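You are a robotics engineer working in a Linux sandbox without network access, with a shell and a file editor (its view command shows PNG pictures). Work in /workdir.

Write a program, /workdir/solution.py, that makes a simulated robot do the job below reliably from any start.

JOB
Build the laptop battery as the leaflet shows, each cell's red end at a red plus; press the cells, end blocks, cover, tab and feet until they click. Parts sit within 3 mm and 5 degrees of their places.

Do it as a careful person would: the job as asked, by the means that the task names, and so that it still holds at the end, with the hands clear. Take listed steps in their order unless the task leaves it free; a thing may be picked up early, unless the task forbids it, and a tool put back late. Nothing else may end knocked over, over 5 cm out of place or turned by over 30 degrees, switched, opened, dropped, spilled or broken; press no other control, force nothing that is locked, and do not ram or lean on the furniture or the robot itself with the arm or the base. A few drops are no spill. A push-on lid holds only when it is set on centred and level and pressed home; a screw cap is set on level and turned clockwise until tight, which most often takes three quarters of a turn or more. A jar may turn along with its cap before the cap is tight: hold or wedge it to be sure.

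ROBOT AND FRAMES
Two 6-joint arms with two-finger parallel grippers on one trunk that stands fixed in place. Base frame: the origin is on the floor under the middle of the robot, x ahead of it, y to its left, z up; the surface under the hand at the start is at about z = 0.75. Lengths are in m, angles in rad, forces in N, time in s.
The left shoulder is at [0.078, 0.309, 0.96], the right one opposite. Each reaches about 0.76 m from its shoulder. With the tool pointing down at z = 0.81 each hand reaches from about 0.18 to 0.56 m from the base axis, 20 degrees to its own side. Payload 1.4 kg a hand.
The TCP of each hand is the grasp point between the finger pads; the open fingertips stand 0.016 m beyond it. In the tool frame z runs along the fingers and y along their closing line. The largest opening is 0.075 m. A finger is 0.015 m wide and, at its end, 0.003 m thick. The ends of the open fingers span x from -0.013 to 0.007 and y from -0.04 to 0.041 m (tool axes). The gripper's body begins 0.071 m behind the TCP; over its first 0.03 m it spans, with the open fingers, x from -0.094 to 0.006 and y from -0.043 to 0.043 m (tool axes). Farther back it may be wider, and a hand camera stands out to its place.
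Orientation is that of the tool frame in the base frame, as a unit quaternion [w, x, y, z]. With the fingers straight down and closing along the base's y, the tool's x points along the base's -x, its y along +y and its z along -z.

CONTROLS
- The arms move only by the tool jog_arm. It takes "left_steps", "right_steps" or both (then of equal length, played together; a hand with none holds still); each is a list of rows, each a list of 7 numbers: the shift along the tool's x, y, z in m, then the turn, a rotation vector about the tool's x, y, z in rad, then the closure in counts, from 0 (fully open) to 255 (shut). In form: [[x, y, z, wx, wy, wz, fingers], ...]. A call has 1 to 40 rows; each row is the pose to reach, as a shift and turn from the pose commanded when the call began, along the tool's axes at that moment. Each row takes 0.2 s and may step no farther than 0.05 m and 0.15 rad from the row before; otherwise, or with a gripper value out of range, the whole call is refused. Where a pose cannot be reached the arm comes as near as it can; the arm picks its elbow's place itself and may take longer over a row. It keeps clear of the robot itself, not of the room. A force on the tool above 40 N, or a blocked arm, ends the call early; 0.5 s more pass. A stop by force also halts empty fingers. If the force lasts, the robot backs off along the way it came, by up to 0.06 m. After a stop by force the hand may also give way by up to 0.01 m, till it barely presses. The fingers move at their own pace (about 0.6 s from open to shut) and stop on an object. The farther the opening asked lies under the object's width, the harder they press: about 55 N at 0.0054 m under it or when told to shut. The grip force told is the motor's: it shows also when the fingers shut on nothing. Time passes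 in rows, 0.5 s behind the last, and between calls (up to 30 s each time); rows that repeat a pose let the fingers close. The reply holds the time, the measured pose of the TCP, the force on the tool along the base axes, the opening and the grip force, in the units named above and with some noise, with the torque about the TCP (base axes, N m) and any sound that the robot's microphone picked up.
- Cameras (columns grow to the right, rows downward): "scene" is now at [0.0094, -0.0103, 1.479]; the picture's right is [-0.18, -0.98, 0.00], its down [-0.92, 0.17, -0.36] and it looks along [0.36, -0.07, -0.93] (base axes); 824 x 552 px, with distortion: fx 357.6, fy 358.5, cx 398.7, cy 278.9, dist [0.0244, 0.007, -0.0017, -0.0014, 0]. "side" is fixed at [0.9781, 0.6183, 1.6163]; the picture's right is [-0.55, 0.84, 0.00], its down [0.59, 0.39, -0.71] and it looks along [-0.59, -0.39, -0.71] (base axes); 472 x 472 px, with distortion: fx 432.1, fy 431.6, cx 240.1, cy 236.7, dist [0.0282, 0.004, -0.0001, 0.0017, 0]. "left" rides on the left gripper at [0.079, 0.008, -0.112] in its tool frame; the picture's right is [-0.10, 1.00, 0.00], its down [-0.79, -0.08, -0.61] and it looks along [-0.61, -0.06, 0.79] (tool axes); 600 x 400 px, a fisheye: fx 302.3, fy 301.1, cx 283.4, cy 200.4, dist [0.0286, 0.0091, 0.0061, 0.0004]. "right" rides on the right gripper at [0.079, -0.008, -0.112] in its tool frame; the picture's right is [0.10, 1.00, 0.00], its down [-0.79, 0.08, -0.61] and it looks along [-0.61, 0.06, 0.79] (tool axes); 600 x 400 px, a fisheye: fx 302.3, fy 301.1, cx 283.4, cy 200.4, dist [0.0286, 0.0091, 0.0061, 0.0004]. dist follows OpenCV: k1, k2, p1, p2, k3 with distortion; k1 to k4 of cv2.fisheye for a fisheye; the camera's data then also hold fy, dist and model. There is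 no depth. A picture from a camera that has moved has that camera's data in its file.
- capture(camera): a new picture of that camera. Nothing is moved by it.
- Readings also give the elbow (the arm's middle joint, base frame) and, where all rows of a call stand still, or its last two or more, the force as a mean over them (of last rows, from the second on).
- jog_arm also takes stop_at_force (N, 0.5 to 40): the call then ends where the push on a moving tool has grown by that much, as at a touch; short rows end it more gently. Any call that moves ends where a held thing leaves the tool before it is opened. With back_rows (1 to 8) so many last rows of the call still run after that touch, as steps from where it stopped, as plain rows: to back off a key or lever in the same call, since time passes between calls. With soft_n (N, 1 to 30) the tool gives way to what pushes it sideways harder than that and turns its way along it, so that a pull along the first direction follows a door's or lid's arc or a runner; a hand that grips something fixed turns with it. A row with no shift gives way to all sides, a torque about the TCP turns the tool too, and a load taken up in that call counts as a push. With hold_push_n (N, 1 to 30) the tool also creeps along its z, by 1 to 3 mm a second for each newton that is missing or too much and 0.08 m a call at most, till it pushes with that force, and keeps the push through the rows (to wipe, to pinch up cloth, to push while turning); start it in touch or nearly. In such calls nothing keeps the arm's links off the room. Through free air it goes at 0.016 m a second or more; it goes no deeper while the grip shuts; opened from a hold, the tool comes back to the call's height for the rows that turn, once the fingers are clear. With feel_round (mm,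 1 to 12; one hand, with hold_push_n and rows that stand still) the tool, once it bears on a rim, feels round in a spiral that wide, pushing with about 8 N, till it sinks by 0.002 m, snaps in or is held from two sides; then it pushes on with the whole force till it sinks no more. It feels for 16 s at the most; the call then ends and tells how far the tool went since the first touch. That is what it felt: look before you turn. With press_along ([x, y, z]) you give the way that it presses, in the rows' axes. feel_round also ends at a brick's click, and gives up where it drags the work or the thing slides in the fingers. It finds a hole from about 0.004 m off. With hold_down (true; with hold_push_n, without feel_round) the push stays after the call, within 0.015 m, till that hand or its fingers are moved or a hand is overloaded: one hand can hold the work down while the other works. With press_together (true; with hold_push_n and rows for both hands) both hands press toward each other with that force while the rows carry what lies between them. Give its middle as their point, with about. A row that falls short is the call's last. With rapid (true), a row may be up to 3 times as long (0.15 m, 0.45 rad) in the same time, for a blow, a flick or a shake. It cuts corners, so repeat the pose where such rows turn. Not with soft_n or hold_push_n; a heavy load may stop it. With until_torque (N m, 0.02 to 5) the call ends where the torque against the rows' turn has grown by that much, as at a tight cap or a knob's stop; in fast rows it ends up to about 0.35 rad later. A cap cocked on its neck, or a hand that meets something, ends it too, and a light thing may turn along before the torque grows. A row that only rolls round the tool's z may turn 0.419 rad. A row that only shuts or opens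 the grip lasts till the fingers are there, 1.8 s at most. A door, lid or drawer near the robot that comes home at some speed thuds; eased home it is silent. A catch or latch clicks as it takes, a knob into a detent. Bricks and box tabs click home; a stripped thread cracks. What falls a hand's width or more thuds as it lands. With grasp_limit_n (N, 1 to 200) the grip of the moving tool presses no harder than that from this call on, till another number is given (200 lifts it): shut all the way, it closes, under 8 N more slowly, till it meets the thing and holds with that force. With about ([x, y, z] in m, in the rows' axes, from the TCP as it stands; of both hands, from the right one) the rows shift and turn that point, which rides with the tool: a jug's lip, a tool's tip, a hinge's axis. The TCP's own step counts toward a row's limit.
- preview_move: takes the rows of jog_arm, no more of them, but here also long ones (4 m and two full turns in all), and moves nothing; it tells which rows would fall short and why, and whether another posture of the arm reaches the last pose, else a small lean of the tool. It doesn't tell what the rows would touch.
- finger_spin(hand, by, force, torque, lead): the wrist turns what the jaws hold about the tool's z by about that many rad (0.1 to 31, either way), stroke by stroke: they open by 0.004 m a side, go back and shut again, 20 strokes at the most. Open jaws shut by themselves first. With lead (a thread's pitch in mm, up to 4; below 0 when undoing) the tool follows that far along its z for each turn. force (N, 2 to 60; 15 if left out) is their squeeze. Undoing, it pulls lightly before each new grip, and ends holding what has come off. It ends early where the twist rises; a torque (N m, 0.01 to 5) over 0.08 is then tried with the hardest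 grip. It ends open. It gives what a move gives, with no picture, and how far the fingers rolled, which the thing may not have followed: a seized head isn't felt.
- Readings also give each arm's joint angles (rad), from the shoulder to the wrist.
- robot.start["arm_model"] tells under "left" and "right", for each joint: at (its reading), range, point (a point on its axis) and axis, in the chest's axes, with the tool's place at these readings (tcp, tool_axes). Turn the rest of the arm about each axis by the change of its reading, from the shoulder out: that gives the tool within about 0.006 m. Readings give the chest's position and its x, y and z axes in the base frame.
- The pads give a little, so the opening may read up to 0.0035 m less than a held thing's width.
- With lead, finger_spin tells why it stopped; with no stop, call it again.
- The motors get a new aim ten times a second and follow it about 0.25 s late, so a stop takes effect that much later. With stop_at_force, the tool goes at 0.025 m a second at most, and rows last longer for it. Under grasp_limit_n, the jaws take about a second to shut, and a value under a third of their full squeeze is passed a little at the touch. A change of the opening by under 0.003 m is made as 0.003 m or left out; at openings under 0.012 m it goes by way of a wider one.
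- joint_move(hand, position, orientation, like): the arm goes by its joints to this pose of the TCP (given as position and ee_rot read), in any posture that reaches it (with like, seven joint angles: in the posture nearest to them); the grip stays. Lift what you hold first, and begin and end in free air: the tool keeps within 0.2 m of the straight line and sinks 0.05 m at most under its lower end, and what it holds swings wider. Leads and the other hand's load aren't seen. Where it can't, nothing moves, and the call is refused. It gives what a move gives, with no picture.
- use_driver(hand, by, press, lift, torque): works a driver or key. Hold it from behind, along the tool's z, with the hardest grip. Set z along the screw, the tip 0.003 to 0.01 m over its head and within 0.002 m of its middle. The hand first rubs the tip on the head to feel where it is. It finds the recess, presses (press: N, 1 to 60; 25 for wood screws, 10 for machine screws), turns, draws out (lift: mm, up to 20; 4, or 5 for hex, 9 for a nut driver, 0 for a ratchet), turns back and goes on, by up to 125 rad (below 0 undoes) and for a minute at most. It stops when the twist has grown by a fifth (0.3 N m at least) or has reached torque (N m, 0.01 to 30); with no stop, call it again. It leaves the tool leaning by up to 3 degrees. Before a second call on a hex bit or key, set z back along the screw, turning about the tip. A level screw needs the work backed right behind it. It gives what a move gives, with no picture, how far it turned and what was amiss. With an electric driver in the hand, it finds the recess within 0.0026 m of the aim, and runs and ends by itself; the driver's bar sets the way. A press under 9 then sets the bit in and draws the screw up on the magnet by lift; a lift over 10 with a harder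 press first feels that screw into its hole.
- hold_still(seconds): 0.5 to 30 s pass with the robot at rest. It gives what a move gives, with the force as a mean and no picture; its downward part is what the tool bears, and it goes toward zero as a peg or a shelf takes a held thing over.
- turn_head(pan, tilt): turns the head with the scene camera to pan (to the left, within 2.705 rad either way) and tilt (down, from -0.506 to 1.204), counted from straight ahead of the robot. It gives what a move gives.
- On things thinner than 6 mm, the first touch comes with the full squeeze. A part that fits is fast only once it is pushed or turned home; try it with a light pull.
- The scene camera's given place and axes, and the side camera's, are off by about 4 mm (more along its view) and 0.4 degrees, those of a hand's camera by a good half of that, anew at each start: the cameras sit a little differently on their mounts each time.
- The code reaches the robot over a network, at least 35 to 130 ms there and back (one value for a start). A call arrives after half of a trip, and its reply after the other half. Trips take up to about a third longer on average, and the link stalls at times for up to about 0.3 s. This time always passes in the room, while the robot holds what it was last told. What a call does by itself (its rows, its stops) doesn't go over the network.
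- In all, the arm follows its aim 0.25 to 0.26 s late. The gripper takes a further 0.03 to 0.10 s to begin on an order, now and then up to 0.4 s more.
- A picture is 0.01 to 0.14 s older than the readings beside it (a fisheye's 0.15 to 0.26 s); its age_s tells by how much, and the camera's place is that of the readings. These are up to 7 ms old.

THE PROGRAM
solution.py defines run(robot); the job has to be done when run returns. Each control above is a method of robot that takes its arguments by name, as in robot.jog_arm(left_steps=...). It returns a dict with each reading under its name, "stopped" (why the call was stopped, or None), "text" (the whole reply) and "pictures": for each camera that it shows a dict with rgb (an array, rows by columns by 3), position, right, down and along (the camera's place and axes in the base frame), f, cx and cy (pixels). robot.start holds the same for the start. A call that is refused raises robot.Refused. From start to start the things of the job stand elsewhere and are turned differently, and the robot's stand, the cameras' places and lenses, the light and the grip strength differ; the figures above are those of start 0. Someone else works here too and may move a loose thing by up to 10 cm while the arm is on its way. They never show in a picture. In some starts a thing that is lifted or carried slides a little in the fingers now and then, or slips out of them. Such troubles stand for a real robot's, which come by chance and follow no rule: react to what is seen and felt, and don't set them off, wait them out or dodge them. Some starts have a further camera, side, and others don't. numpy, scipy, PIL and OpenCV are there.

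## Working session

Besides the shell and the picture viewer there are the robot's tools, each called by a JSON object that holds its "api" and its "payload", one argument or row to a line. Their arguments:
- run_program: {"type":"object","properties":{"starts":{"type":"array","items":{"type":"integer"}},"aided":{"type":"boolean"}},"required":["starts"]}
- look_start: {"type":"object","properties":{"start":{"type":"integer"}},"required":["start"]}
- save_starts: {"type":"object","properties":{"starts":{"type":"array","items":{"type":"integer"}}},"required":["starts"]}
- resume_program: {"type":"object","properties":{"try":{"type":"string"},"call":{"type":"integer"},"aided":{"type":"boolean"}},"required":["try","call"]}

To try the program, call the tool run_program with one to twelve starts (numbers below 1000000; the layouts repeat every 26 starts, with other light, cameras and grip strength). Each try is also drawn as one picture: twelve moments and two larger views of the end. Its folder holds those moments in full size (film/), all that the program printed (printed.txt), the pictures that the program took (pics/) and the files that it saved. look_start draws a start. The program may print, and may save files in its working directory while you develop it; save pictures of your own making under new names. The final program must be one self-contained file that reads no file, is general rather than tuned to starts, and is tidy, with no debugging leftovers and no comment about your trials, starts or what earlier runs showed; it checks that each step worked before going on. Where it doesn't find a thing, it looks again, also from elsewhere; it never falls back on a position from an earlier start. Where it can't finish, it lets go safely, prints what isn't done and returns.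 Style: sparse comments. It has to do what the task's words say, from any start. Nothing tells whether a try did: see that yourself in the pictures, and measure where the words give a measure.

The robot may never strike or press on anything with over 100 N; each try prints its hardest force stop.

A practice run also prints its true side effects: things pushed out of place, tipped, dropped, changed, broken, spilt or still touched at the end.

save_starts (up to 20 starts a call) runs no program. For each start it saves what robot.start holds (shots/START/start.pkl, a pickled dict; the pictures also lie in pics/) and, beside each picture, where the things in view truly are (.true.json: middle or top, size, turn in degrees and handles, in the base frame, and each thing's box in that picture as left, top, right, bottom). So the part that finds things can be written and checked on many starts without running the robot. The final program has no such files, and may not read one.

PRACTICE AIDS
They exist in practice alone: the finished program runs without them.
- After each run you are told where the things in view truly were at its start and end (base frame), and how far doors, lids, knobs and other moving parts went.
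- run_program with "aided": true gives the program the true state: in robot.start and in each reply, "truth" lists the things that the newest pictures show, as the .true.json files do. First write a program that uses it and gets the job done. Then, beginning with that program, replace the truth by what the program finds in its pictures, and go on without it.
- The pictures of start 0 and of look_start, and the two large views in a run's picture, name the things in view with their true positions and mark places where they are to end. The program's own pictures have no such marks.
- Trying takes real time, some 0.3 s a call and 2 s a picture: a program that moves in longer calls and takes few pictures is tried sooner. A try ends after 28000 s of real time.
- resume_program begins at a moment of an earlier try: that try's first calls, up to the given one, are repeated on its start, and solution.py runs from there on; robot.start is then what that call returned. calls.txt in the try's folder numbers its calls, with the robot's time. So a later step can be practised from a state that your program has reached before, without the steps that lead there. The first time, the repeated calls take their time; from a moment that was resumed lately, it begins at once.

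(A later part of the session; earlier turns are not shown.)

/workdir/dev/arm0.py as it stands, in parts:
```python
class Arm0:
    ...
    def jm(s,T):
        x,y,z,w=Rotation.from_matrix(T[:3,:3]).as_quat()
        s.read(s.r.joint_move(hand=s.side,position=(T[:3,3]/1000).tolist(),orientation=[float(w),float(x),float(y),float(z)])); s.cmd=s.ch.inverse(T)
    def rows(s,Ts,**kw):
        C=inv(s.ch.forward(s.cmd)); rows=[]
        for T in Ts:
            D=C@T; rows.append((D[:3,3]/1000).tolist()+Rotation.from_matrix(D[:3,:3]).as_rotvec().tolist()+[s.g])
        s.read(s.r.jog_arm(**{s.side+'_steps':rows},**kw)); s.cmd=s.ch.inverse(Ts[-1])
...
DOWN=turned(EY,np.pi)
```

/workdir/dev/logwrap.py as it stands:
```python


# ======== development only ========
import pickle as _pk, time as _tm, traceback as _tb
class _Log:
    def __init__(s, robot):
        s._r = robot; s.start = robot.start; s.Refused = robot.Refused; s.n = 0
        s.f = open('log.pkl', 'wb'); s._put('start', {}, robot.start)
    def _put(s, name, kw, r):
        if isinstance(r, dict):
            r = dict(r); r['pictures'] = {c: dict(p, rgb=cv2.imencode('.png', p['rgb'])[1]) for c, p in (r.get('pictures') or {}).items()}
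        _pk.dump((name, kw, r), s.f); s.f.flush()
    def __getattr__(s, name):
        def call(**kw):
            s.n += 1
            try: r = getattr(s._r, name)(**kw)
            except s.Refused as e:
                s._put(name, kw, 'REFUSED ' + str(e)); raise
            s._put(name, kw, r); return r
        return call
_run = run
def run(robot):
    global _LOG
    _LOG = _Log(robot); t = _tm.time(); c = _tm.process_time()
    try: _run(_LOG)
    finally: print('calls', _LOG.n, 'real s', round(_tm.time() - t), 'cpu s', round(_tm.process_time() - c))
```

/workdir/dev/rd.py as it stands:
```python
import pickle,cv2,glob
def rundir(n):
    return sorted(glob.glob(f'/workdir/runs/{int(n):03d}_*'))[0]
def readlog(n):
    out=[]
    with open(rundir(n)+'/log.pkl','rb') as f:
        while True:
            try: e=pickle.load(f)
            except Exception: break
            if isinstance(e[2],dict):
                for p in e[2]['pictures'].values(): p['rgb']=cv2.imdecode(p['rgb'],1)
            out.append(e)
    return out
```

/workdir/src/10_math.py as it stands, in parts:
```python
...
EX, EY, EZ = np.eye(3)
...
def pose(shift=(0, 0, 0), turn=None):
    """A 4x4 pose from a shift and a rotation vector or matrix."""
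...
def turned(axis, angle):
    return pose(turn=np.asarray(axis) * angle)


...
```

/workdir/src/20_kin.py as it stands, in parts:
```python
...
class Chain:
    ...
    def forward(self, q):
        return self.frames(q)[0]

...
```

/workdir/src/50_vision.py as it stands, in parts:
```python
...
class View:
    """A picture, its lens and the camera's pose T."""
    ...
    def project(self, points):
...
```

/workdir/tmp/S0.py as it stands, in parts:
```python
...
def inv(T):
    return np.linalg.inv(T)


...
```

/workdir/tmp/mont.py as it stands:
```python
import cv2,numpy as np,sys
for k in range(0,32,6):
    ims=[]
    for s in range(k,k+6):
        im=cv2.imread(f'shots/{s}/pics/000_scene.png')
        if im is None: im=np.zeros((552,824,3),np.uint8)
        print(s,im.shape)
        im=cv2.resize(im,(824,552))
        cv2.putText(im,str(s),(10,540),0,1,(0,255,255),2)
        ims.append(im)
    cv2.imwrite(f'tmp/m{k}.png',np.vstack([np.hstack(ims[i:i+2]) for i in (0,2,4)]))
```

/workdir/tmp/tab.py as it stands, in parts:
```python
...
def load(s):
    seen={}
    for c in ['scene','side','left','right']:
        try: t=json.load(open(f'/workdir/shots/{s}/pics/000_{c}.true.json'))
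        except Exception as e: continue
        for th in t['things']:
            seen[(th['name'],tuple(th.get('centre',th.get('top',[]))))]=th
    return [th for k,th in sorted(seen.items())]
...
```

```bash
cd /workdir && cat tmp/ba2.py; cat dev/ba.py; cat tmp/tab.py; cat dev/mont.py dev/crop.py; sed -n '/^def run/,/development only/p' solution.py; ls runs runs/006*
```

```text
import sys; sys.path+=['dev']
from ba import *
METAL,BROWN,PINK=np.array((150,145,130)),np.array((90,65,35)),np.array((160,125,130))
p=dict(L=134,W=29.5,H=13,Wi=27,fl=3,pitch=69,cv=16.3,mo=24,ml=5,mw=1.1,dt=1.5,di=7.5,do=24,dh=13,ri=5.2,ro=7.3,rh=13,b0=-91,b1=32,c0=53,c1=84.5,ct=2.5,pe=126,lo=131,li=128.5,lh=16,lw=26.5,g=15.7,k=18.7,pt=2,ph=10,p0=107,p1=124,
 bh=6,bx0=135,bx1=141,by0=30.5,by1=36,bxe=119,bye=13.5,matx=320,maty=105,matc=-40,tf=-187,tr=410,
 CL=134,CW=29.5,CH=13,cy=-98,cx=0,lx=56,ly0=-25,ly1=-3,w0=-120.5,w1=-111,wh=10.5,W0=108,W1=124,Wh=15,ct_=2,fx=82,fi=8.7,fj=13.7,ti=13.7,tj=7.7,ty=13,kt=1.7,kl=4.5,kh=16,rx=183.5,rX=279.5,rl=20,ry=40,rp=58,rs=8,rw=1.5,rz=3)
def make(p):
    globals().update(p)
    m=[box((-900,tr),(tf,600),(-40,-10),WOOD),rounded_box(matx,maty,(-10,-.5),1.5,BROWN).moved(pose((0,matc,0))),rounded_box(matx,maty,(-.5,0),1.5,MAT).moved(pose((0,matc,0))),box(both(L),both(W),(0,fl),GREY)]
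    for s in (1,-1):
        m+=[box(both(L),(s*Wi,s*W),(fl,H),GREY),box((s*li,s*L),both(Wi),(fl,H),GREY),box((s*pe,s*lo),both(lw),(fl,lh),GREY),box(both(1.5*pitch),(s*ri,s*ro),(fl,rh),GREY),box(both(dt,s*1.5*pitch),both(di),(fl,rh),GREY)]
        m+=[box((-p0,-p1),(s*g,s*(g+pt)),(fl,ph),GREY),box((p0,p1),(s*k,s*(k+pt)),(fl,ph),GREY)]
        for t in (1,-1): m+=[box((s*bx0,s*bx1),(t*bye,t*by1),(0,bh),CREAM),box((s*bxe,s*bx0),(t*by0,t*by1),(0,bh),CREAM)]
        for u in (-pitch,0,pitch):
            m+=[box(both(ml,u+mo),both(mw,s*cv),(fl,fl+.1),RED),box(both(mw,u+mo),both(ml,s*cv),(fl,fl+.1),RED),box(both(ml,u-mo),both(mw,s*cv),(fl,fl+.1),CREAM)]
        for u in (-1.5,-.5,.5,1.5): m+=[box(both(dt,u*pitch),(s*di,s*do),(fl,dh),METAL)]
    for a,b in ((b0-ct,b0),(b1,b1+ct),(c0-ct,c0),(c1,c1+ct)): m+=[box((a,b),both(ri),(fl,rh),GREY)]
    c=[box(both(lx),(ly0,ly1),(CH,CH+.1),CREAM),box((w1,W0),both(CW),(0,CH),GREY),box((-CL,w0),both(CW),(0,CH),GREY),box((W1,CL),both(CW),(0,CH),GREY)]
    for s in (1,-1):
        c+=[box((w0,w1),(s*wh,s*CW),(0,CH),GREY),box((W0,W1),(s*Wh,s*CW),(0,CH),GREY)]
        for t in (1,-1):
            for x,y,a,b in ((-fx,0,fi,fj),(fx,0,fi,fj),(0,ty,ti,tj)):
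                c+=[box((x+s*a,x+s*(a+kt)),(y+t*(b-kl),y+t*(b+kt)),(CH,kh),GREY*1.3),box((x+s*(a-kl),x+s*a),(y+t*b,y+t*(b+kt)),(CH,kh),GREY*1.3)]
    m+=moved(c,pose((cx,cy,0)))
    for x in (-rx,-rX):
        for y in (-ry-rp-3,-ry-3,-ry+rp-3):
            m+=[box(both(rl,x),both(rw,y+s*rs),(0,rz),PINK) for s in (1,-1)]
    return m
cells=[rod(both(33),9.5,None).moved(pose((x,y,9))) for x,y in ((-278,-100),(-182,-100),(-278,-42),(-184,-60.5),(-278,16),(-182,16))]
from scipy.optimize import least_squares
def kin(P):
    for key in {(e['id'][0],e['side']) for e in P}:
        E=[e for e in P if (e['id'][0],e['side'])==key]; ch=Chain(key[1])
        def pred(x,e):
            B=e['tool']@inv(ch.forward(e['q']))
            return pose(x[6:9],x[9:12])@B@ch.forward(e['q']+x[:6])@inv(e['tool'])@e['T0']@pose(x[12:15],x[15:18])
        def res(x):
            return np.r_[np.concatenate([offset(pred(x,e)@inv(e['T0'])@e['tool'],e['T']@inv(e['T0'])@e['tool'])/[2,2,2,.012,.012,.012]*min(1,e['score']*e.get('count',400)/300) for e in E]),x/np.r_[[.04]*6,[1]*3,[.005]*3,[2]*3,[.004]*3]]
        x=least_squares(res,np.zeros(18),loss='cauchy',x_scale=np.r_[[.04]*6,[1]*3,[.005]*3,[2]*3,[.004]*3]).x
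        0 and print(key,x[:6]/DEG,x[6:9],x[9:12]/DEG,x[12:15])
        for e in E: e['Tk']=pred(x,e)
def view(e,T):
    v=View(e['pic'],e['T0']); v.hide(moved(crude(e['w']),e['tool'])+moved(cells,e['T0']@inv(T)),3); v.T=T; return v
if __name__=='__main__':
  P=pickle.load(open('tmp/cal2.pkl','rb')); p.update(pickle.load(open('tmp/p.pkl','rb'))); p.update(li=131.5,lh=16,pe=126,lw=26.3,H=10.3); names=[n for n in p if n not in('matx',)]; pinit=dict(p)
  for rnd in range(2,6):
    m=make(p)
    if rnd in(2,4):
      kin(P)
      for e in P:
        v=view(e,e['Tk']); piv=pose(e['tool'][:3,3]); f=align(v,moved(m,inv(piv)),piv,spread(2.5,.8),spacing=4)
        e['T']=inv(f.T@inv(piv))@e['Tk']; e['score']=f.score; e['count']=f.count; e['cov']=f.cov
    dC=corner_derivs(make,p,names); Hs=np.eye(len(names))*.5; bs=np.array([pinit[n]-p[n] for n in names])*.5
    for e in P:
        if e['score']*e['count']<120: continue
        o=Outline(view(e,e['T']),m,[],e['tool'][:3,3],np.zeros((6,6)),2.5)
        ia,ib,t=param_jac(make,p,names,m,o)
        Jp=((dC[:,ia]*(1-t)[:,None]+dC[:,ib]*t[:,None])*o.jacobian[:,:3]).sum(2).T
        r,w=o.nearest_edges(np.zeros(o.count),2.5); w=w/(1+(r/(2 if rnd<3 else 1))**2)**2
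        Jc=o.jacobian; Hc=np.linalg.inv(Jc.T*w@Jc+np.linalg.inv(spread(2,.6))); X=Jp.T*w@Jc
        Hs+=Jp.T*w@Jp-X@Hc@X.T; bs+=Jp.T*w@r-X@Hc@(Jc.T*w@r)
    d=np.linalg.solve(Hs,bs)
    for n,x in zip(names,d): p[n]+=x
    print(rnd,np.mean([e['score'] for e in P]),np.abs(d).max())
  print(' '.join(f'{n}={p[n]:.2f}' for n in names))
  pickle.dump(P,open('tmp/cal3.pkl','wb')); pickle.dump(p,open('tmp/p3.pkl','wb'))
  m=make(p); ims=[draw(view(e,e['T']),m,k=1.5)[::-1,::-1] for e in P if e['id'] in ('6_101','6_105','6_122','6_128')]
  cv2.imwrite('tmp/a.png',np.vstack([np.hstack(ims[:2]),np.hstack(ims[2:])]))
from geo import *
def param_jac(make,p,names,solids,o):
    """d(normal pixel shift)/d(param) for the outline's points."""
    A=np.concatenate([s.corners[s.edges[:,0]] for s in solids]);B=np.concatenate([s.corners[s.edges[:,1]] for s in solids])
    base=np.cumsum([0]+[len(s.corners) for s in solids]); ia=np.concatenate([s.edges[:,0]+b for s,b in zip(solids,base)]); ib=np.concatenate([s.edges[:,1]+b for s,b in zip(solids,base)])
    D=B-A; t=np.clip(((o.points[:,None]-A)*D).sum(2)/(D*D).sum(1),0,1); d=norm(o.points[:,None]-A-t[...,None]*D); k=d.argmin(1); t=t[np.arange(len(k)),k]
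    return ia[k],ib[k],t
def corner_derivs(make,p,names):
    c0=np.concatenate([s.corners for s in make(p)])
    return np.array([(np.concatenate([s.corners for s in make({**p,n:p[n]+.01})])-c0)/.01 for n in names])
import json,numpy as np,collections
def load(s):
    seen={}
    for c in ['scene','side','left','right']:
        try: t=json.load(open(f'/workdir/shots/{s}/pics/000_{c}.true.json'))
        except Exception as e: continue
        for th in t['things']:
            seen[(th['name'],tuple(th.get('centre',th.get('top',[]))))]=th
    return [th for k,th in sorted(seen.items())]
if __name__=='__main__':
  odd=set()
  for s in range(32):
    T=load(s)
    sh=[t for t in T if 'shell' in t['name']]
    for t in T:
        if 'size' not in t or set(t)-{'name','centre','size','yaw','tilt','foot_top_z','box'}: 
            if t['name'] not in odd: print('ODD',t); odd.add(t['name'])
    out=[]
    for t in T:
        if 'size' not in t: continue
        n=t['name'].split()[-1][:5]
        if 'mat' in t['name']: continue
        if n=='cell' and t['tilt']==2: continue
        out.append(f"{n}({t['centre'][0]:.2f},{t['centre'][1]:.2f},{t['centre'][2]*1000-750:.0f},y{t['yaw']:.0f},t{t['tilt']})")
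    print(s,len(T),' '.join(out))
import cv2,numpy as np,sys,glob,os
# usage: mont.py out cols scale rot180 files...
out,cols,scale,rot=sys.argv[1],int(sys.argv[2]),float(sys.argv[3]),int(sys.argv[4])
ims=[]
for f in sys.argv[5:]:
    im=cv2.imread(f)
    if rot: im=im[::-1,::-1].copy()
    im=cv2.resize(im,None,fx=scale,fy=scale,interpolation=cv2.INTER_CUBIC if scale>1 else cv2.INTER_AREA)
    if ims and im.shape!=ims[0].shape: im=cv2.resize(im,ims[0].shape[1::-1])
    cv2.putText(im,os.path.basename(f)[:-4],(4,14),0,0.5,(0,255,255),1)
    ims.append(im)
while len(ims)%cols: ims.append(ims[0]*0)
cv2.imwrite(out,np.vstack([np.hstack(ims[i:i+cols]) for i in range(0,len(ims),cols)]))
import cv2,numpy as np,sys
# usage: crop.py out cols scale w h file:x:y ...   (coordinates in the picture turned by 180 deg for hand cameras)
out,cols,scale,w,h=sys.argv[1],int(sys.argv[2]),float(sys.argv[3]),int(sys.argv[4]),int(sys.argv[5])
ims=[]
for a in sys.argv[6:]:
    f,x,y=a.split(':'); x=int(x);y=int(y)
    im=cv2.imread(f)
    if 'left' in f or 'right' in f: im=im[::-1,::-1]
    im=cv2.copyMakeBorder(im,h,h,w,w,0)[y-h//2+h:y+h//2+h,x-w//2+w:x+w//2+w]
    im=(255*(im/255.)**0.65).astype(np.uint8)
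    im=cv2.resize(im,None,fx=scale,fy=scale,interpolation=cv2.INTER_LANCZOS4)
    cv2.putText(im,f.split('/')[-1][:-4],(4,14),0,0.5,(0,255,255),1)
    ims.append(im)
while len(ims)%cols: ims.append(ims[0]*0)
cv2.imwrite(out,np.vstack([np.hstack(ims[i:i+cols]) for i in range(0,len(ims),cols)]))
def run(robot):
    np.set_printoptions(suppress=True,precision=1,linewidth=200)
    L=Arm0(robot,'left');R=Arm0(robot,'right')
    T=robot.start['truth']
    def cap(A): robot.capture(camera=A.side)
    L.jm(pose((200,400,1000))@DOWN); R.jm(pose((200,-450,1000))@DOWN)
    robot.turn_head(pan=0,tilt=1.05); robot.capture(camera='scene')
    sh=[t for t in T if 'shell' in t['name']][0]
    M=pose(np.r_[np.array(sh['centre'][:2])*1000,760],EZ*sh['yaw']*DEG)
    def P(u,v,z,yaw=0,pitch=0,roll=0): return M@pose((u,v,z),EZ*(90+yaw)*DEG)@turned(EX,roll*DEG)@turned(EY,pitch*DEG)@DOWN
    # joint hysteresis
    R.go(P(200,-70,80))
    q0=R.cmd.copy()
    for d in [0.04,0.03,0.02,0.015,0.01,0.007,0.004,0.002,0,-0.002,-0.004,-0.006,-0.008,-0.02,-0.01,0,0.005,0.01,0.012,0.014,0.016,0.018,0.02,0.022,0.024]:
        R.goq(q0+d,hold=1); print(d,(R.q-q0)*1000,(R.cmd-R.q)*1000,'tau',(R.ch.jacobian(R.q).T@np.r_[np.array(R.last['right_ft_force'])/1000,R.last['right_torque']]*100))
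    for k in range(3):
        R.read(robot.hold_still(seconds=2)); print((R.q-q0)*1000,(R.cmd-R.q)*1000)
    for g in (0,100,180,255):
        R.g=g; R.go(P(190,-80,40,-30),hold=4); cap(R)
    R.g=0
    for t in T:
        n=t['name']
        if 'size' not in t or 'mat' in n or 'shell' in n or 'cover' in n or 'leaf' in n or 'cell' in n: continue
        c=apply(inv(M),np.array(t['centre'])*1000)
        R.go(P(c[0],c[1],70))
        for yaw in (-80,0,110):
            if R.go(P(c[0],c[1],44,yaw,-15)@pose((-22,0,0))): cap(R); print(_LOG.n,n,yaw)
        R.go(P(c[0],c[1],70))
    for a in ((115,0,45,90,20),(60,0,45,90,0),(110,0,45,-60,0),(110,10,45,0,-30),(50,10,45,30,-30),(100,-98,45,90,20),(20,-98,45,90,10),(60,-80,45,0,10),(60,-80,45,0,-30)):
        if R.go(P(*a)): cap(R); print(_LOG.n,a)
    # each gripper seen by the other camera
    R.go(P(120,-110,100,0))
    for a in ((-115,0,45,-90,20),(-60,0,45,-90,0),(-110,0,45,70,0),(-110,20,45,0,10),(-110,10,45,0,-30),(-30,10,45,0,-10),(-100,-98,45,-90,20),(-60,-80,45,0,10),(-230,-30,50,0,10),(-230,30,50,0,0),(-230,30,50,60,0),(-230,30,50,-60,0)):
        if L.go(P(*a)): cap(L); print(_LOG.n,a)
    for g in (0,100,180,255):
        L.g=g; L.go(P(-230,-70,45,80),hold=4); cap(L)
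    L.g=0
    L.go(P(-60,-110,100,-90,-20)); 
    for g,yaw in ((255,0),(0,0),(255,45),(128,90),(128,-45)):
        R.g=g; R.go(P(110,-110,60,yaw),hold=4); cap(L); print(_LOG.n,'grip')
    robot.capture(camera='side'); robot.capture(camera='scene')


# ======== development only ========
def run(robot):
    global _LOG
    _LOG = _Log(robot); t = _tm.time(); c = _tm.process_time()
    try: _run(_LOG)
    finally: print('calls', _LOG.n, 'real s', round(_tm.time() - t), 'cpu s', round(_tm.process_time() - c))
runs:
003_start11
004_start4
005_start2
006_start28

runs/006_start28:
calls.txt
film
film.png
log.pkl
pics
printed.txt
solution.py
```

View /workdir/start0/pics/000_scene.png

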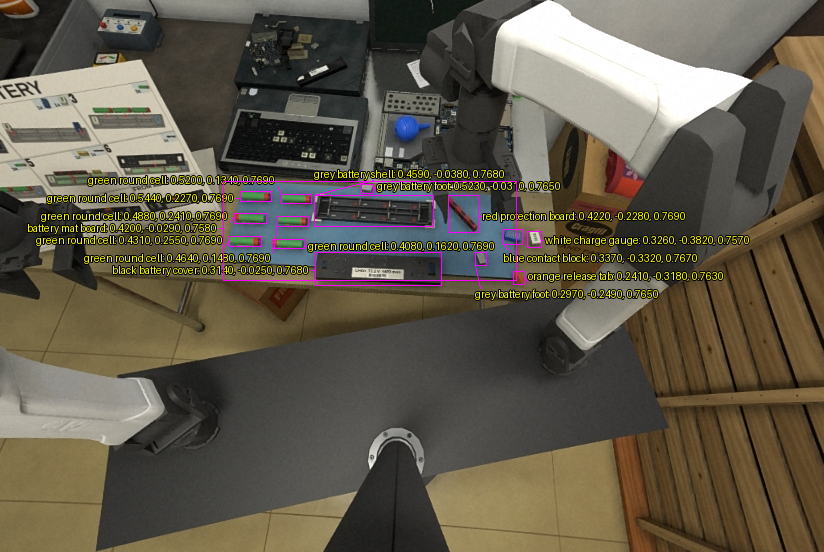

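```bash
cd /workdir && export OMP_NUM_THREADS=1 && cat > tmp/fing.py <<'E'
import sys; sys.path+=['dev']
from geo import *
from scipy.optimize import least_squares
P={e['id']:e for e in pickle.load(open('tmp/cal3.pkl','rb'))}
a,b=P['6_35'],P['6_39']
def px(x,y,second):
    if second: y-=880
    X=(x+.5)/4-.5+120; Y=(y+.5)/4-.5+40
    return np.array([599-X,399-Y])
V={'Ltip':((475,765),(683,1665)),'Lkink':((375,635),(607,1530)),'Lsh':((75,325),(340,1200)),'Ltop':((55,258),(323,1128)),'Lift':((245,250),(562,1122)),'Libk':((503,690),(705,1595)),'Lbt':((512,130),(717,1112)),
'Rtip':((1102,815),(888,1682)),'Rkink':((1210,695),(965,1550)),'Rsh':((1510,425),(1228,1255)),'Rtop':((1592,258),(1277,1080)),'Ribk':((1088,740),(878,1610)),'Rift':((1350,290),(1003,1125)),'Rbt':((1143,262),(927,1120))}
va=View(a['pic'],inv(a['tool'])@a['T0']); vb=View(b['pic'],inv(b['tool'])@b['T0'])
for k,(p,q) in V.items():
    s=1 if k[0]=='L' else -1
    f=lambda x: np.r_[va.project(x+[0,s*a['w']/2,0])-px(*p,0),vb.project(x+[0,s*b['w']/2,0])-px(*q,1)]
    r=least_squares(f,np.zeros(3)); print(k,r.x,r.fun)
print([(k,e['side'],round(e['w'],1)) for k,e in P.items()])
E
python3 tmp/fing.py; ls runs/006_start28/pics | head -100; python3 dev/mont.py tmp/a.png 2 1.3 1 runs/006_start28/pics/0{01,02,03,04}*right.png 2>&1 | head
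```

```text
Ltip [ 5.63  0.92 15.  ] [-0.02  0.18  0.02 -0.18]
Lkink [  4.75   7.51 -10.01] [-0.06  0.67  0.06 -0.64]
Lsh [  7.58  23.92 -55.53] [ 0.01  0.35  0.01 -0.32]
Ltop [  5.66  24.62 -61.34] [ 0.    0.07 -0.   -0.06]
Lift [  5.85   5.03 -61.79] [ 0.02  0.95  0.03 -0.88]
Libk [-4.73 -0.47 13.92] [ 0.08 -0.81 -0.08  0.79]
Lbt [-50.57   2.16 -33.4 ] [  0.09 -12.44  -0.56  12.07]
Rtip [ 5.06 -1.9  15.63] [ 0.   -0.06 -0.    0.06]
Rkink [  4.65  -7.94 -11.1 ] [-0.07  1.07  0.07 -1.04]
Rsh [  3.35 -24.78 -51.49] [-0.27  1.92  0.19 -1.82]
Rtop [  4.62 -23.77 -69.33] [-0.13  0.65  0.08 -0.61]
Ribk [-4.1  -0.05 13.41] [ 0.03 -0.52 -0.03  0.51]
Rift [  5.49  -4.84 -63.44] [-0.11  0.77  0.06 -0.75]
Rbt [-44.39  -1.43 -30.74] [-0.03  0.29  0.02 -0.29]
[('5_1', 'right', 75.0), ('5_2', 'right', 75.0), ('5_3', 'right', 75.0), ('5_4', 'right', 75.0), ('5_5', 'right', 75.0), ('5_6', 'right', 75.0), ('5_7', 'right', 75.0), ('5_8', 'right', 75.0), ('5_9', 'right', 75.0), ('5_10', 'right', 75.0), ('5_11', 'right', 75.0), ('5_12', 'right', 75.0), ('5_13', 'right', 75.0), ('5_14', 'right', 75.0), ('5_15', 'right', 75.0), ('5_16', 'right', 75.0), ('5_17', 'right', 75.0), ('5_18', 'right', 37.0), ('5_19', 'right', 16.0), ('5_20', 'right', 0.0), ('5_21', 'right', 75.0), ('5_22', 'right', 75.0), ('5_23', 'right', 75.0), ('5_24', 'right', 75.0), ('5_25', 'right', 75.0), ('5_26', 'right', 75.0), ('5_27', 'right', 75.0), ('5_28', 'right', 75.0), ('5_29', 'right', 75.0), ('5_30', 'right', 75.0), ('5_31', 'right', 75.0), ('5_32', 'right', 75.0), ('5_33', 'right', 75.0), ('5_34', 'right', 75.0), ('5_35', 'right', 75.0), ('5_36', 'left', 75.0), ('5_37', 'left', 75.0), ('5_38', 'left', 75.0), ('5_39', 'left', 75.0), ('5_40', 'left', 75.0), ('5_41', 'left', 75.0), ('5_42', 'left', 75.0), ('5_43',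 'left', 75.0), ('5_44', 'left', 75.0), ('5_45', 'left', 75.0), ('5_46', 'left', 75.0), ('5_47', 'left', 75.0), ('5_48', 'left', 75.0), ('5_49', 'left', 75.0), ('5_50', 'left', 75.0), ('5_51', 'left', 75.0), ('5_52', 'left', 75.0), ('5_53', 'left', 37.0), ('5_54', 'left', 16.0), ('5_55', 'left', 0.0), ('5_56', 'left', 75.0), ('5_57', 'left', 75.0), ('5_58', 'left', 75.0), ('6_35', 'right', 75.0), ('6_37', 'right', 46.0), ('6_39', 'right', 22.1), ('6_41', 'right', 0.0), ('6_44', 'right', 75.0), ('6_46', 'right', 75.0), ('6_48', 'right', 75.0), ('6_52', 'right', 75.0), ('6_54', 'right', 75.0), ('6_56', 'right', 75.0), ('6_60', 'right', 75.0), ('6_62', 'right', 75.0), ('6_64', 'right', 75.0), ('6_68', 'right', 75.0), ('6_70', 'right', 75.0), ('6_72', 'right', 75.0), ('6_76', 'right', 75.0), ('6_78', 'right', 75.0), ('6_82', 'right', 75.0), ('6_84', 'right', 75.0), ('6_86', 'right', 75.0), ('6_90', 'right', 75.0), ('6_92', 'right', 75.0), ('6_94', 'right', 75.0), ('6_97', 'right', 75.0), ('6_99', 'right', 75.0), ('6_101', 'right', 75.0), ('6_103', 'right', 75.0), ('6_105', 'right', 75.0), ('6_107', 'right', 75.0), ('6_109', 'right', 75.0), ('6_111', 'right', 75.0), ('6_114', 'left', 75.0), ('6_116', 'left', 75.0), ('6_118', 'left', 75.0), ('6_120', 'left', 75.0), ('6_122', 'left', 75.0), ('6_124', 'left', 75.0), ('6_126', 'left', 75.0), ('6_128', 'left', 75.0), ('6_130', 'left', 75.0), ('6_132', 'left', 75.0), ('6_134', 'left', 75.0), ('6_136', 'left', 75.0)]
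000_left.json
000_left.png
000_right.json
000_right.png
000_scene.json
000_scene.png
000_side.json
000_side.png
004_scene.json
004_scene.png
041_right.json
041_right.png
043_right.json
043_right.png
046_right.json
046_right.png
048_right.json
048_right.png
052_right.json
052_right.png
054_right.json
054_right.png
057_right.json
057_right.png
062_right.json
062_right.png
065_right.json
065_right.png
067_right.json
067_right.png
073_right.json
073_right.png
075_right.json
075_right.png
078_right.json
078_right.png
083_right.json
083_right.png
086_right.json
086_right.png
088_right.json
088_right.png
093_right.json
093_right.png
096_right.json
096_right.png
101_right.json
101_right.png
103_right.json
103_right.png
106_right.json
106_right.png
111_right.json
111_right.png
113_right.json
113_right.png
115_right.json
115_right.png
119_right.json
119_right.png
122_right.json
122_right.png
124_right.json
124_right.png
126_right.json
126_right.png
128_right.json
128_right.png
131_right.json
131_right.png
133_right.json
133_right.png
135_right.json
135_right.png
139_left.json
139_left.png
141_left.json
141_left.png
143_left.json
143_left.png
146_left.json
146_left.png
148_left.json
148_left.png
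150_left.json
150_left.png
152_left.json
152_left.png
155_left.json
155_left.png
157_left.json
157_left.png
159_left.json
159_left.png
161_left.json
161_left.png
163_left.json
163_left.png
166_left.json
166_left.png
[ WARN:0@0.009] global loadsave.cpp:275 findDecoder imread_('runs/006_start28/pics/001*right.png'): can't open/read file: check file path/integrity
Traceback (most recent call last):
  File "/workdir/dev/mont.py", line 7, in <module>
    if rot: im=im[::-1,::-1].copy()
               ~~^^^^^^^^^^^
TypeError: 'NoneType' object is not subscriptable
```

```bash
cd /workdir && ls runs/006_start28/pics/*.png | tail -8; python3 dev/mont.py tmp/a.png 2 1.3 1 runs/006_start28/pics/0{41,46,48,54}_right.png runs/006_start28/pics/{124_right,139_left}.png
```

```text
runs/006_start28/pics/172_left.png
runs/006_start28/pics/176_left.png
runs/006_start28/pics/178_left.png
runs/006_start28/pics/180_left.png
runs/006_start28/pics/182_left.png
runs/006_start28/pics/184_left.png
runs/006_start28/pics/185_side.png
runs/006_start28/pics/186_scene.png
```

View /workdir/tmp/a.png

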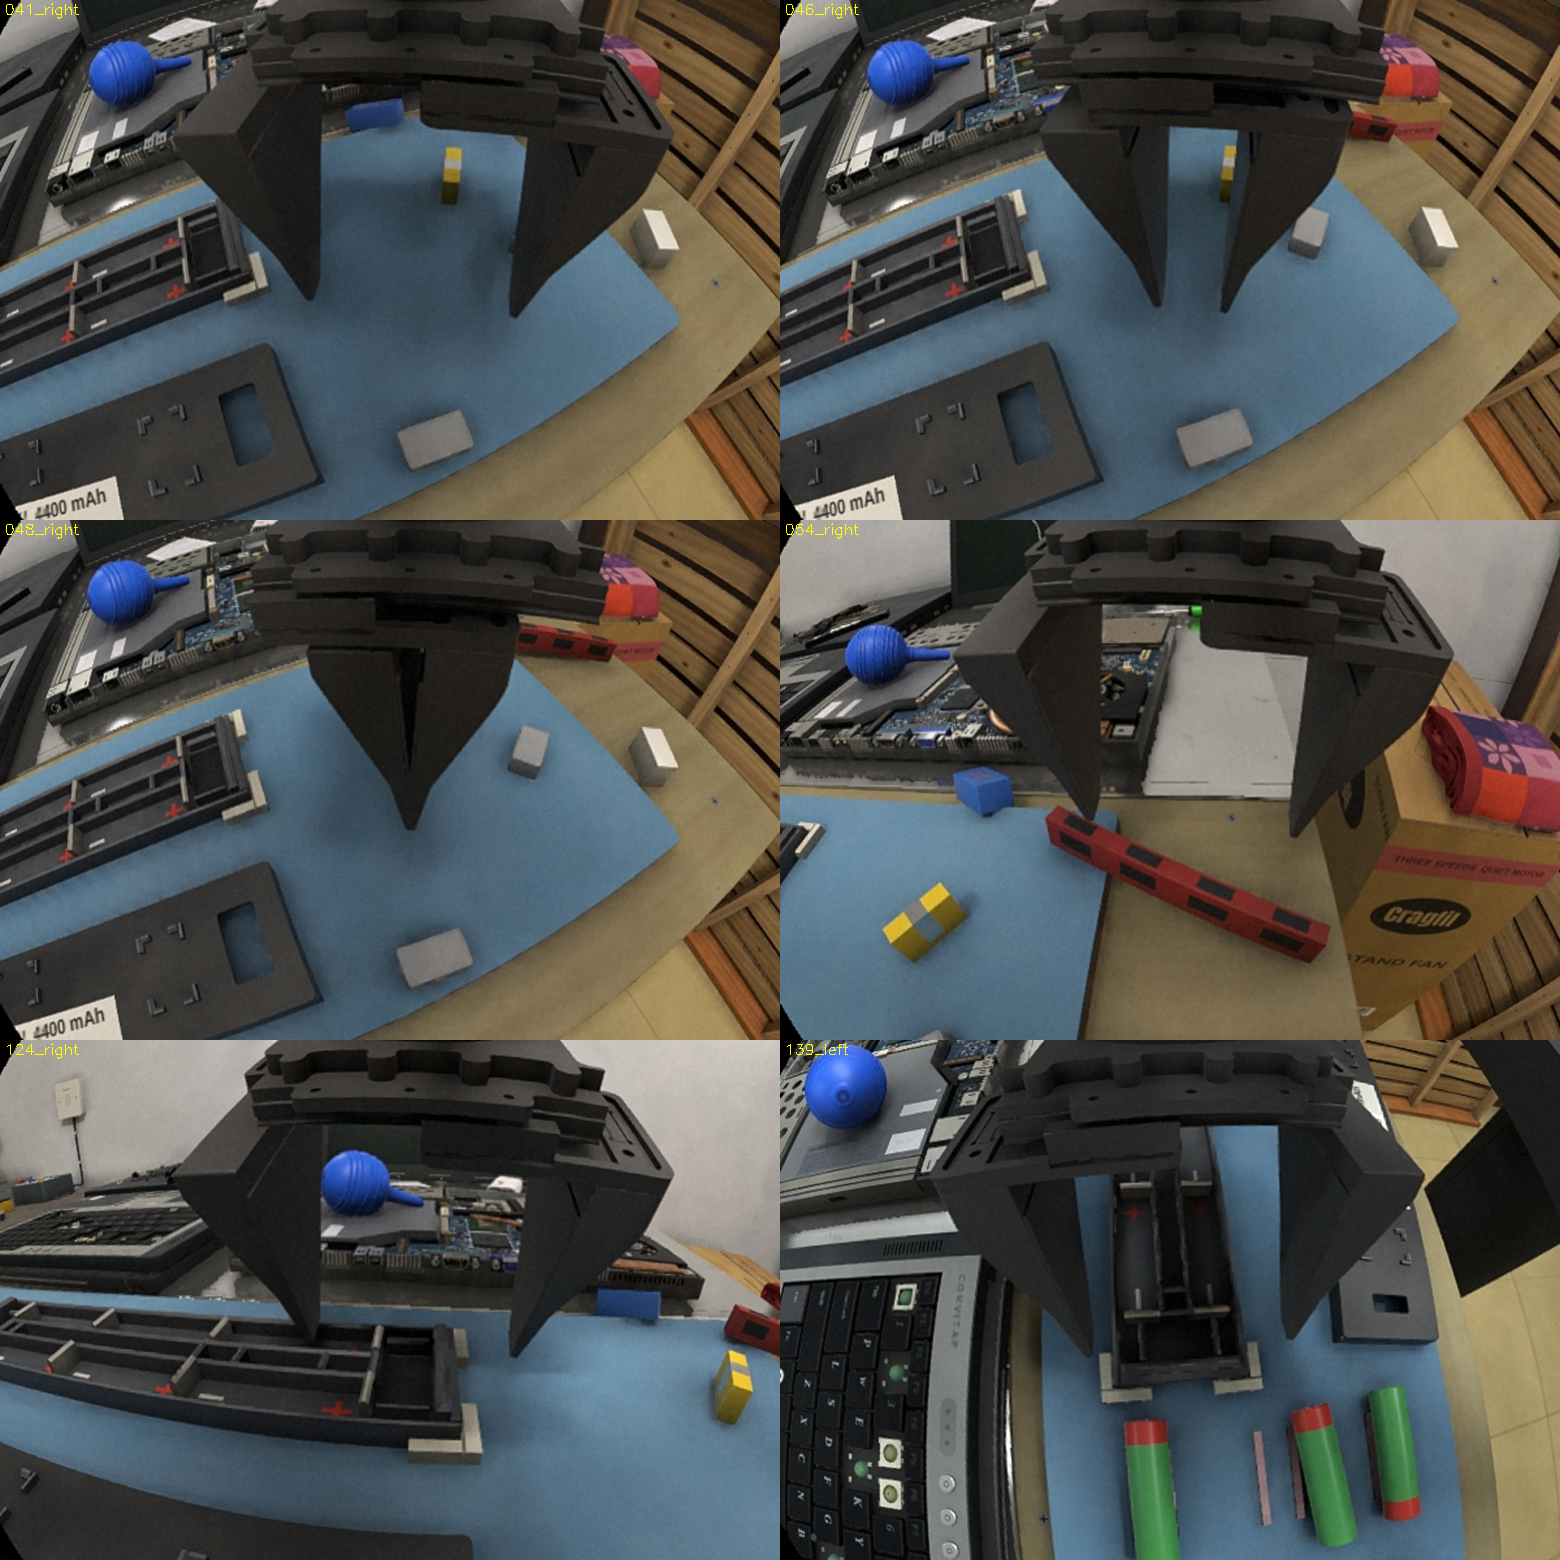

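```bash
cd /workdir && head -32 runs/006_start28/printed.txt; python3 - <<'E'
import sys; sys.path+=['dev']
from rd import *
L=readlog(6)
print(L[6][2]['text']); print(L[1][2]['text']); print([k for k in L[6][2]])
E
```

```text
0.04 [41.  22.  28.2 33.2 28.2 37.5] [-1.  18.  11.8  6.8 11.8  2.5] tau [-43.4 -49.6  10.   38.3  16.5 -18.2]
0.03 [36.  20.  30.2 33.2 28.2 37.5] [-6.  10.  -0.2 -3.2  1.8 -7.5] tau [ -6.2  42.  119.8  79.    6.2  -4.4]
0.02 [29.  20.  30.2 31.2 28.2 34.5] [ -9.   -0.  -10.2 -11.2  -8.2 -14.5] tau [15.2 29.3 55.4 35.8 -5.2  3.8]
0.015 [24.  20.  30.2 23.2 28.2 25.5] [ -9.   -5.  -15.2  -8.2 -13.2 -10.5] tau [ 38.4  47.2  51.2  19.3 -13.2   9.2]
0.01 [13.  19.  25.2 19.2 19.2 18.5] [ -3.   -9.  -15.2  -9.2  -9.2  -8.5] tau [ 29.9  78.9  93.7  38.5 -10.5  12. ]
0.007 [13.  19.  11.2 17.2 19.2 16.5] [ -6.  -12.   -4.2 -10.2 -12.2  -9.5] tau [ 45.2  24.5   5.8  -8.5 -17.1   7.5]
0.004 [11.  19.  11.2 17.2 17.2 16.5] [ -7.  -15.   -7.2 -13.2 -13.2 -12.5] tau [18.7 63.8 59.9 17.3 -2.7  7.8]
0.002 [11.  19.   4.2 17.2 17.2 13.5] [ -9.  -17.   -2.2 -15.2 -15.2 -11.5] tau [31.  62.  44.5  2.7 -5.5  8.1]
0 [10.  19.   4.2 16.2 16.2 11.5] [-10.  -19.   -4.2 -16.2 -16.2 -11.5] tau [36.4 87.6 70.7 10.9 -7.6  5.7]
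-0.002 [ 4.  19.   5.2  5.2  9.2 11.5] [ -6.  -21.   -7.2  -7.2 -11.2 -13.5] tau [ 27.6  65.  -15.8 -52.7  -5.5  17.8]
-0.004 [ 3.  19.   0.2  5.2  9.2  9.5] [ -7.  -23.   -4.2  -9.2 -13.2 -13.5] tau [  6.9  98.7 105.3  33.8   7.1   3.2]
-0.006 [-1.  19.   0.2 -1.8  3.2  0.5] [ -5.  -25.   -6.2  -4.2  -9.2  -6.5] tau [ 20.8  37.5 -39.2 -54.8  -4.2  15. ]
-0.008 [-1.  19.   0.2 -1.8  3.2  0.5] [ -7.  -27.   -8.2  -6.2 -11.2  -8.5] tau [ 44.2  78.6  47.6  -2.4 -11.4  11. ]
-0.02 [-18.    5.   -4.8 -10.8  -8.8 -11.5] [ -2.  -25.  -15.2  -9.2 -11.2  -8.5] tau [ 9.2 94.7 61.4  0.7  2.2  9.6]
-0.01 [-15.    5.   -4.8  -8.8  -8.8 -11.5] [  5.  -15.   -5.2  -1.2  -1.2   1.5] tau [-17.5  52.9 -16.1 -48.4  10.    4.6]
0 [ -8.    7.   -4.8  -6.8  -6.8 -11.5] [ 8.  -7.   4.8  6.8  6.8 11.5] tau [-35.8 -11.1 -57.8 -47.6  11.3  -5.1]
0.005 [-4.   7.  -4.8 -3.8 -3.8 -9.5] [ 9.  -2.   9.8  8.8  8.8 14.5] tau [ -72.4  -38.6 -107.1  -77.7   30.5  -10.5]
0.01 [ 1.   7.  -4.8  5.2 -1.8 -0.5] [ 9.   3.  14.8  4.8 11.8 10.5] tau [-26.4 -40.1 -44.7 -19.    5.8  -7.4]
0.012 [ 4.   7.  -1.8  5.2  3.2 -0.5] [ 8.   5.  13.8  6.8  8.8 12.5] tau [ -71.7  -81.8 -115.9  -58.5   22.    -4.9]
0.014 [8.  7.  9.2 5.2 3.2 4.5] [ 6.   7.   4.8  8.8 10.8  9.5] tau [-32.7 -36.8 -57.2 -29.6  15.   -7. ]
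0.016 [8.  8.  9.2 5.2 3.2 6.5] [ 8.   8.   6.8 10.8 12.8  9.5] tau [-25.4  -9.9  25.4  28.8   9.9 -13.3]
0.018 [13.   8.   9.2  7.2  9.2  7.5] [ 5.  10.   8.8 10.8  8.8 10.5] tau [-27.6 -86.1 -82.5 -22.3   5.7  -5.7]
0.02 [13.   8.  12.2  9.2 10.2 13.5] [ 7.  12.   7.8 10.8  9.8  6.5] tau [-15.6 -49.9 -42.6 -10.8   0.1  -4.6]
0.022 [15.   8.  12.2  9.2 10.2 13.5] [ 7.  14.   9.8 12.8 11.8  8.5] tau [-29.6 -80.4 -69.1 -15.6   9.6  -9. ]
0.024 [17.   8.  21.2 10.2 12.2 13.5] [ 7.  16.   2.8 13.8 11.8 10.5] tau [-12.3 -60.8  -6.3  31.4   3.5 -10.7]
[17.   8.  21.2 10.2 12.2 13.5] [ 7.  16.   2.8 13.8 11.8 10.5]
[17.   8.  21.2 10.2 12.2 13.5] [ 7.  16.   2.8 13.8 11.8 10.5]
[17.   8.  21.2 10.2 12.2 13.5] [ 7.  16.   2.8 13.8 11.8 10.5]
44 red protection board -80
46 red protection board 0
48 red protection board 110
52 yellow thermal cutout -80
time_s: 9.1
left_position: [0.2009, 0.4, 1.0015]
left_ee_rot: [-0.003, -0.003, 1.0, 0.0]
left_ft_force: [3.7, 1.1, 2.6]
left_torque: [0.0, 0.05, 0.06]
left_grip_width: 0.075
left_gripper_force: 0.1
left_joint angles: [-0.494, -0.225, 0.0, 1.941, 1.433, 1.573, -0.487]
left_elbow: [0.026, 0.281, 1.2172]
right_position: [0.343, -0.1387, 0.8288]
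right_ee_rot: [-0.032, -0.011, 0.999, -0.032]
right_ft_force: [-0.5, -2.1, 2.0]
right_torque: [0.11, -0.02, 0.08]
right_grip_width: 0.075
right_gripper_force: 0.1
right_joint angles: [0.473, 0.567, 0.0, 1.726, 0.932, 1.599, 0.452]
right_elbow: [0.2041, -0.226, 1.1829]
right joints allow a turn about the tool's z of: [1.571, -2.618]
chest position: [-0.0001, -0.0001, 0.9601]
chest axes: [[1.0, 0.0, 0.0], [0.0, 1.0, 0.0], [0.0, 0.0, 1.0]]
head pan, tilt: [0.002, 1.049]
time_s: 1.5
left_position: [0.2009, 0.3978, 1.0022]
left_ee_rot: [-0.004, -0.019, 1.0, -0.001]
left_ft_force: [3.3, 0.2, 3.2]
left_torque: [-0.05, 0.05, 0.12]
left_grip_width: 0.075
left_gripper_force: 0.0
left_joint angles: [-0.494, -0.225, 0.0, 1.939, 1.436, 1.573, -0.454]
left_elbow: [0.0259, 0.282, 1.217]
right_position: [0.3015, -0.137, 0.9732]
right_ee_rot: [-0.003, -0.007, 1.0, 0.005]
right_ft_force: [-0.7, 0.4, -0.4]
right_torque: [0.03, -0.02, 0.02]
right_grip_width: 0.075
right_gripper_force: 0.0
right_joint angles: [0.515, 0.216, 0.0, 1.613, 1.312, 1.559, 0.501]
right_elbow: [0.1269, -0.262, 1.218]
chest position: [-0.0001, -0.0001, 0.9601]
chest axes: [[1.0, 0.0001, 0.0], [-0.0001, 1.0, 0.0], [0.0, 0.0, 1.0]]
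head pan, tilt: [0.073, 1.105]
['stopped', 'text', 'time_s', 'left_position', 'left_ee_rot', 'left_ft_force', 'left_torque', 'left_grip_width', 'left_gripper_force', 'left_joint angles', 'left_elbow', 'right_position', 'right_ee_rot', 'right_ft_force', 'right_torque', 'right_grip_width', 'right_gripper_force', 'right_joint angles', 'right_elbow', "right joints allow a turn about the tool's z of", 'chest position', 'chest axes', 'head pan, tilt', 'truth', 'pictures']
```

```bash
cd /workdir && cat > tmp/exp_m.py <<'E'
def run(robot):
    np.set_printoptions(suppress=True,precision=1,linewidth=200)
    L=Arm0(robot,'left');R=Arm0(robot,'right')
    L.jm(pose((200,400,1000))@DOWN); R.jm(pose((430,-100,880))@turned(EZ,.5)@DOWN)
    rng=np.random.default_rng(0)
    band=np.array([8,25,15,14,12,13])*1e-3
    q0=R.cmd.copy()
    def trial(name,f,n=8):
        E=[];P=[]
        t=R.last['time_s']
        for k in range(n):
            q=q0+rng.uniform(-1,1,6)*.008
            R.rows([R.ch.forward(x) for x in f(q)])
            E.append((R.q-q)*1000);P.append(R.T[:3,3]-R.ch.forward(q)[:3,3])
        print(name,'t',round((R.last['time_s']-t)/n,1),'mean',np.mean(E,0),'sd',np.std(E,0),'pos',np.mean(P,0),np.std(P,0).round(2).tolist(),flush=True)
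    trial('plain',lambda q:[q]*2)
    for hold in (1,2):
        for a0,a1,n in ((2.5,.5,12),(2,.8,12),(1.5,.5,12),(1.2,.6,12),(3,1,18),(1.8,.6,18),(1.8,.6,6)):
            trial(f'dith h{hold} {a0} {a1} {n}',lambda q:[q+band*a*(-1)**k for k,a in enumerate(np.linspace(a0,a1,n)) for _ in range(hold)]+[q])
    trial('dith 36',lambda q:[q+band*a*(-1)**k for k,a in enumerate(np.linspace(2.2,.6,36))]+[q])
    for b,n in ((3,1),(3,3),(3,8),(4,2),(2.3,1)):
        trial(f'oneway {b} {n}',lambda q:[q-band*b]*3+[q-band*b*(1-k/n) for k in range(1,n+1)]+[q]*2)
E
cat src/10_math.py src/20_kin.py dev/arm0.py tmp/exp_m.py dev/logwrap.py > solution.py
```

```text
(no output)
```

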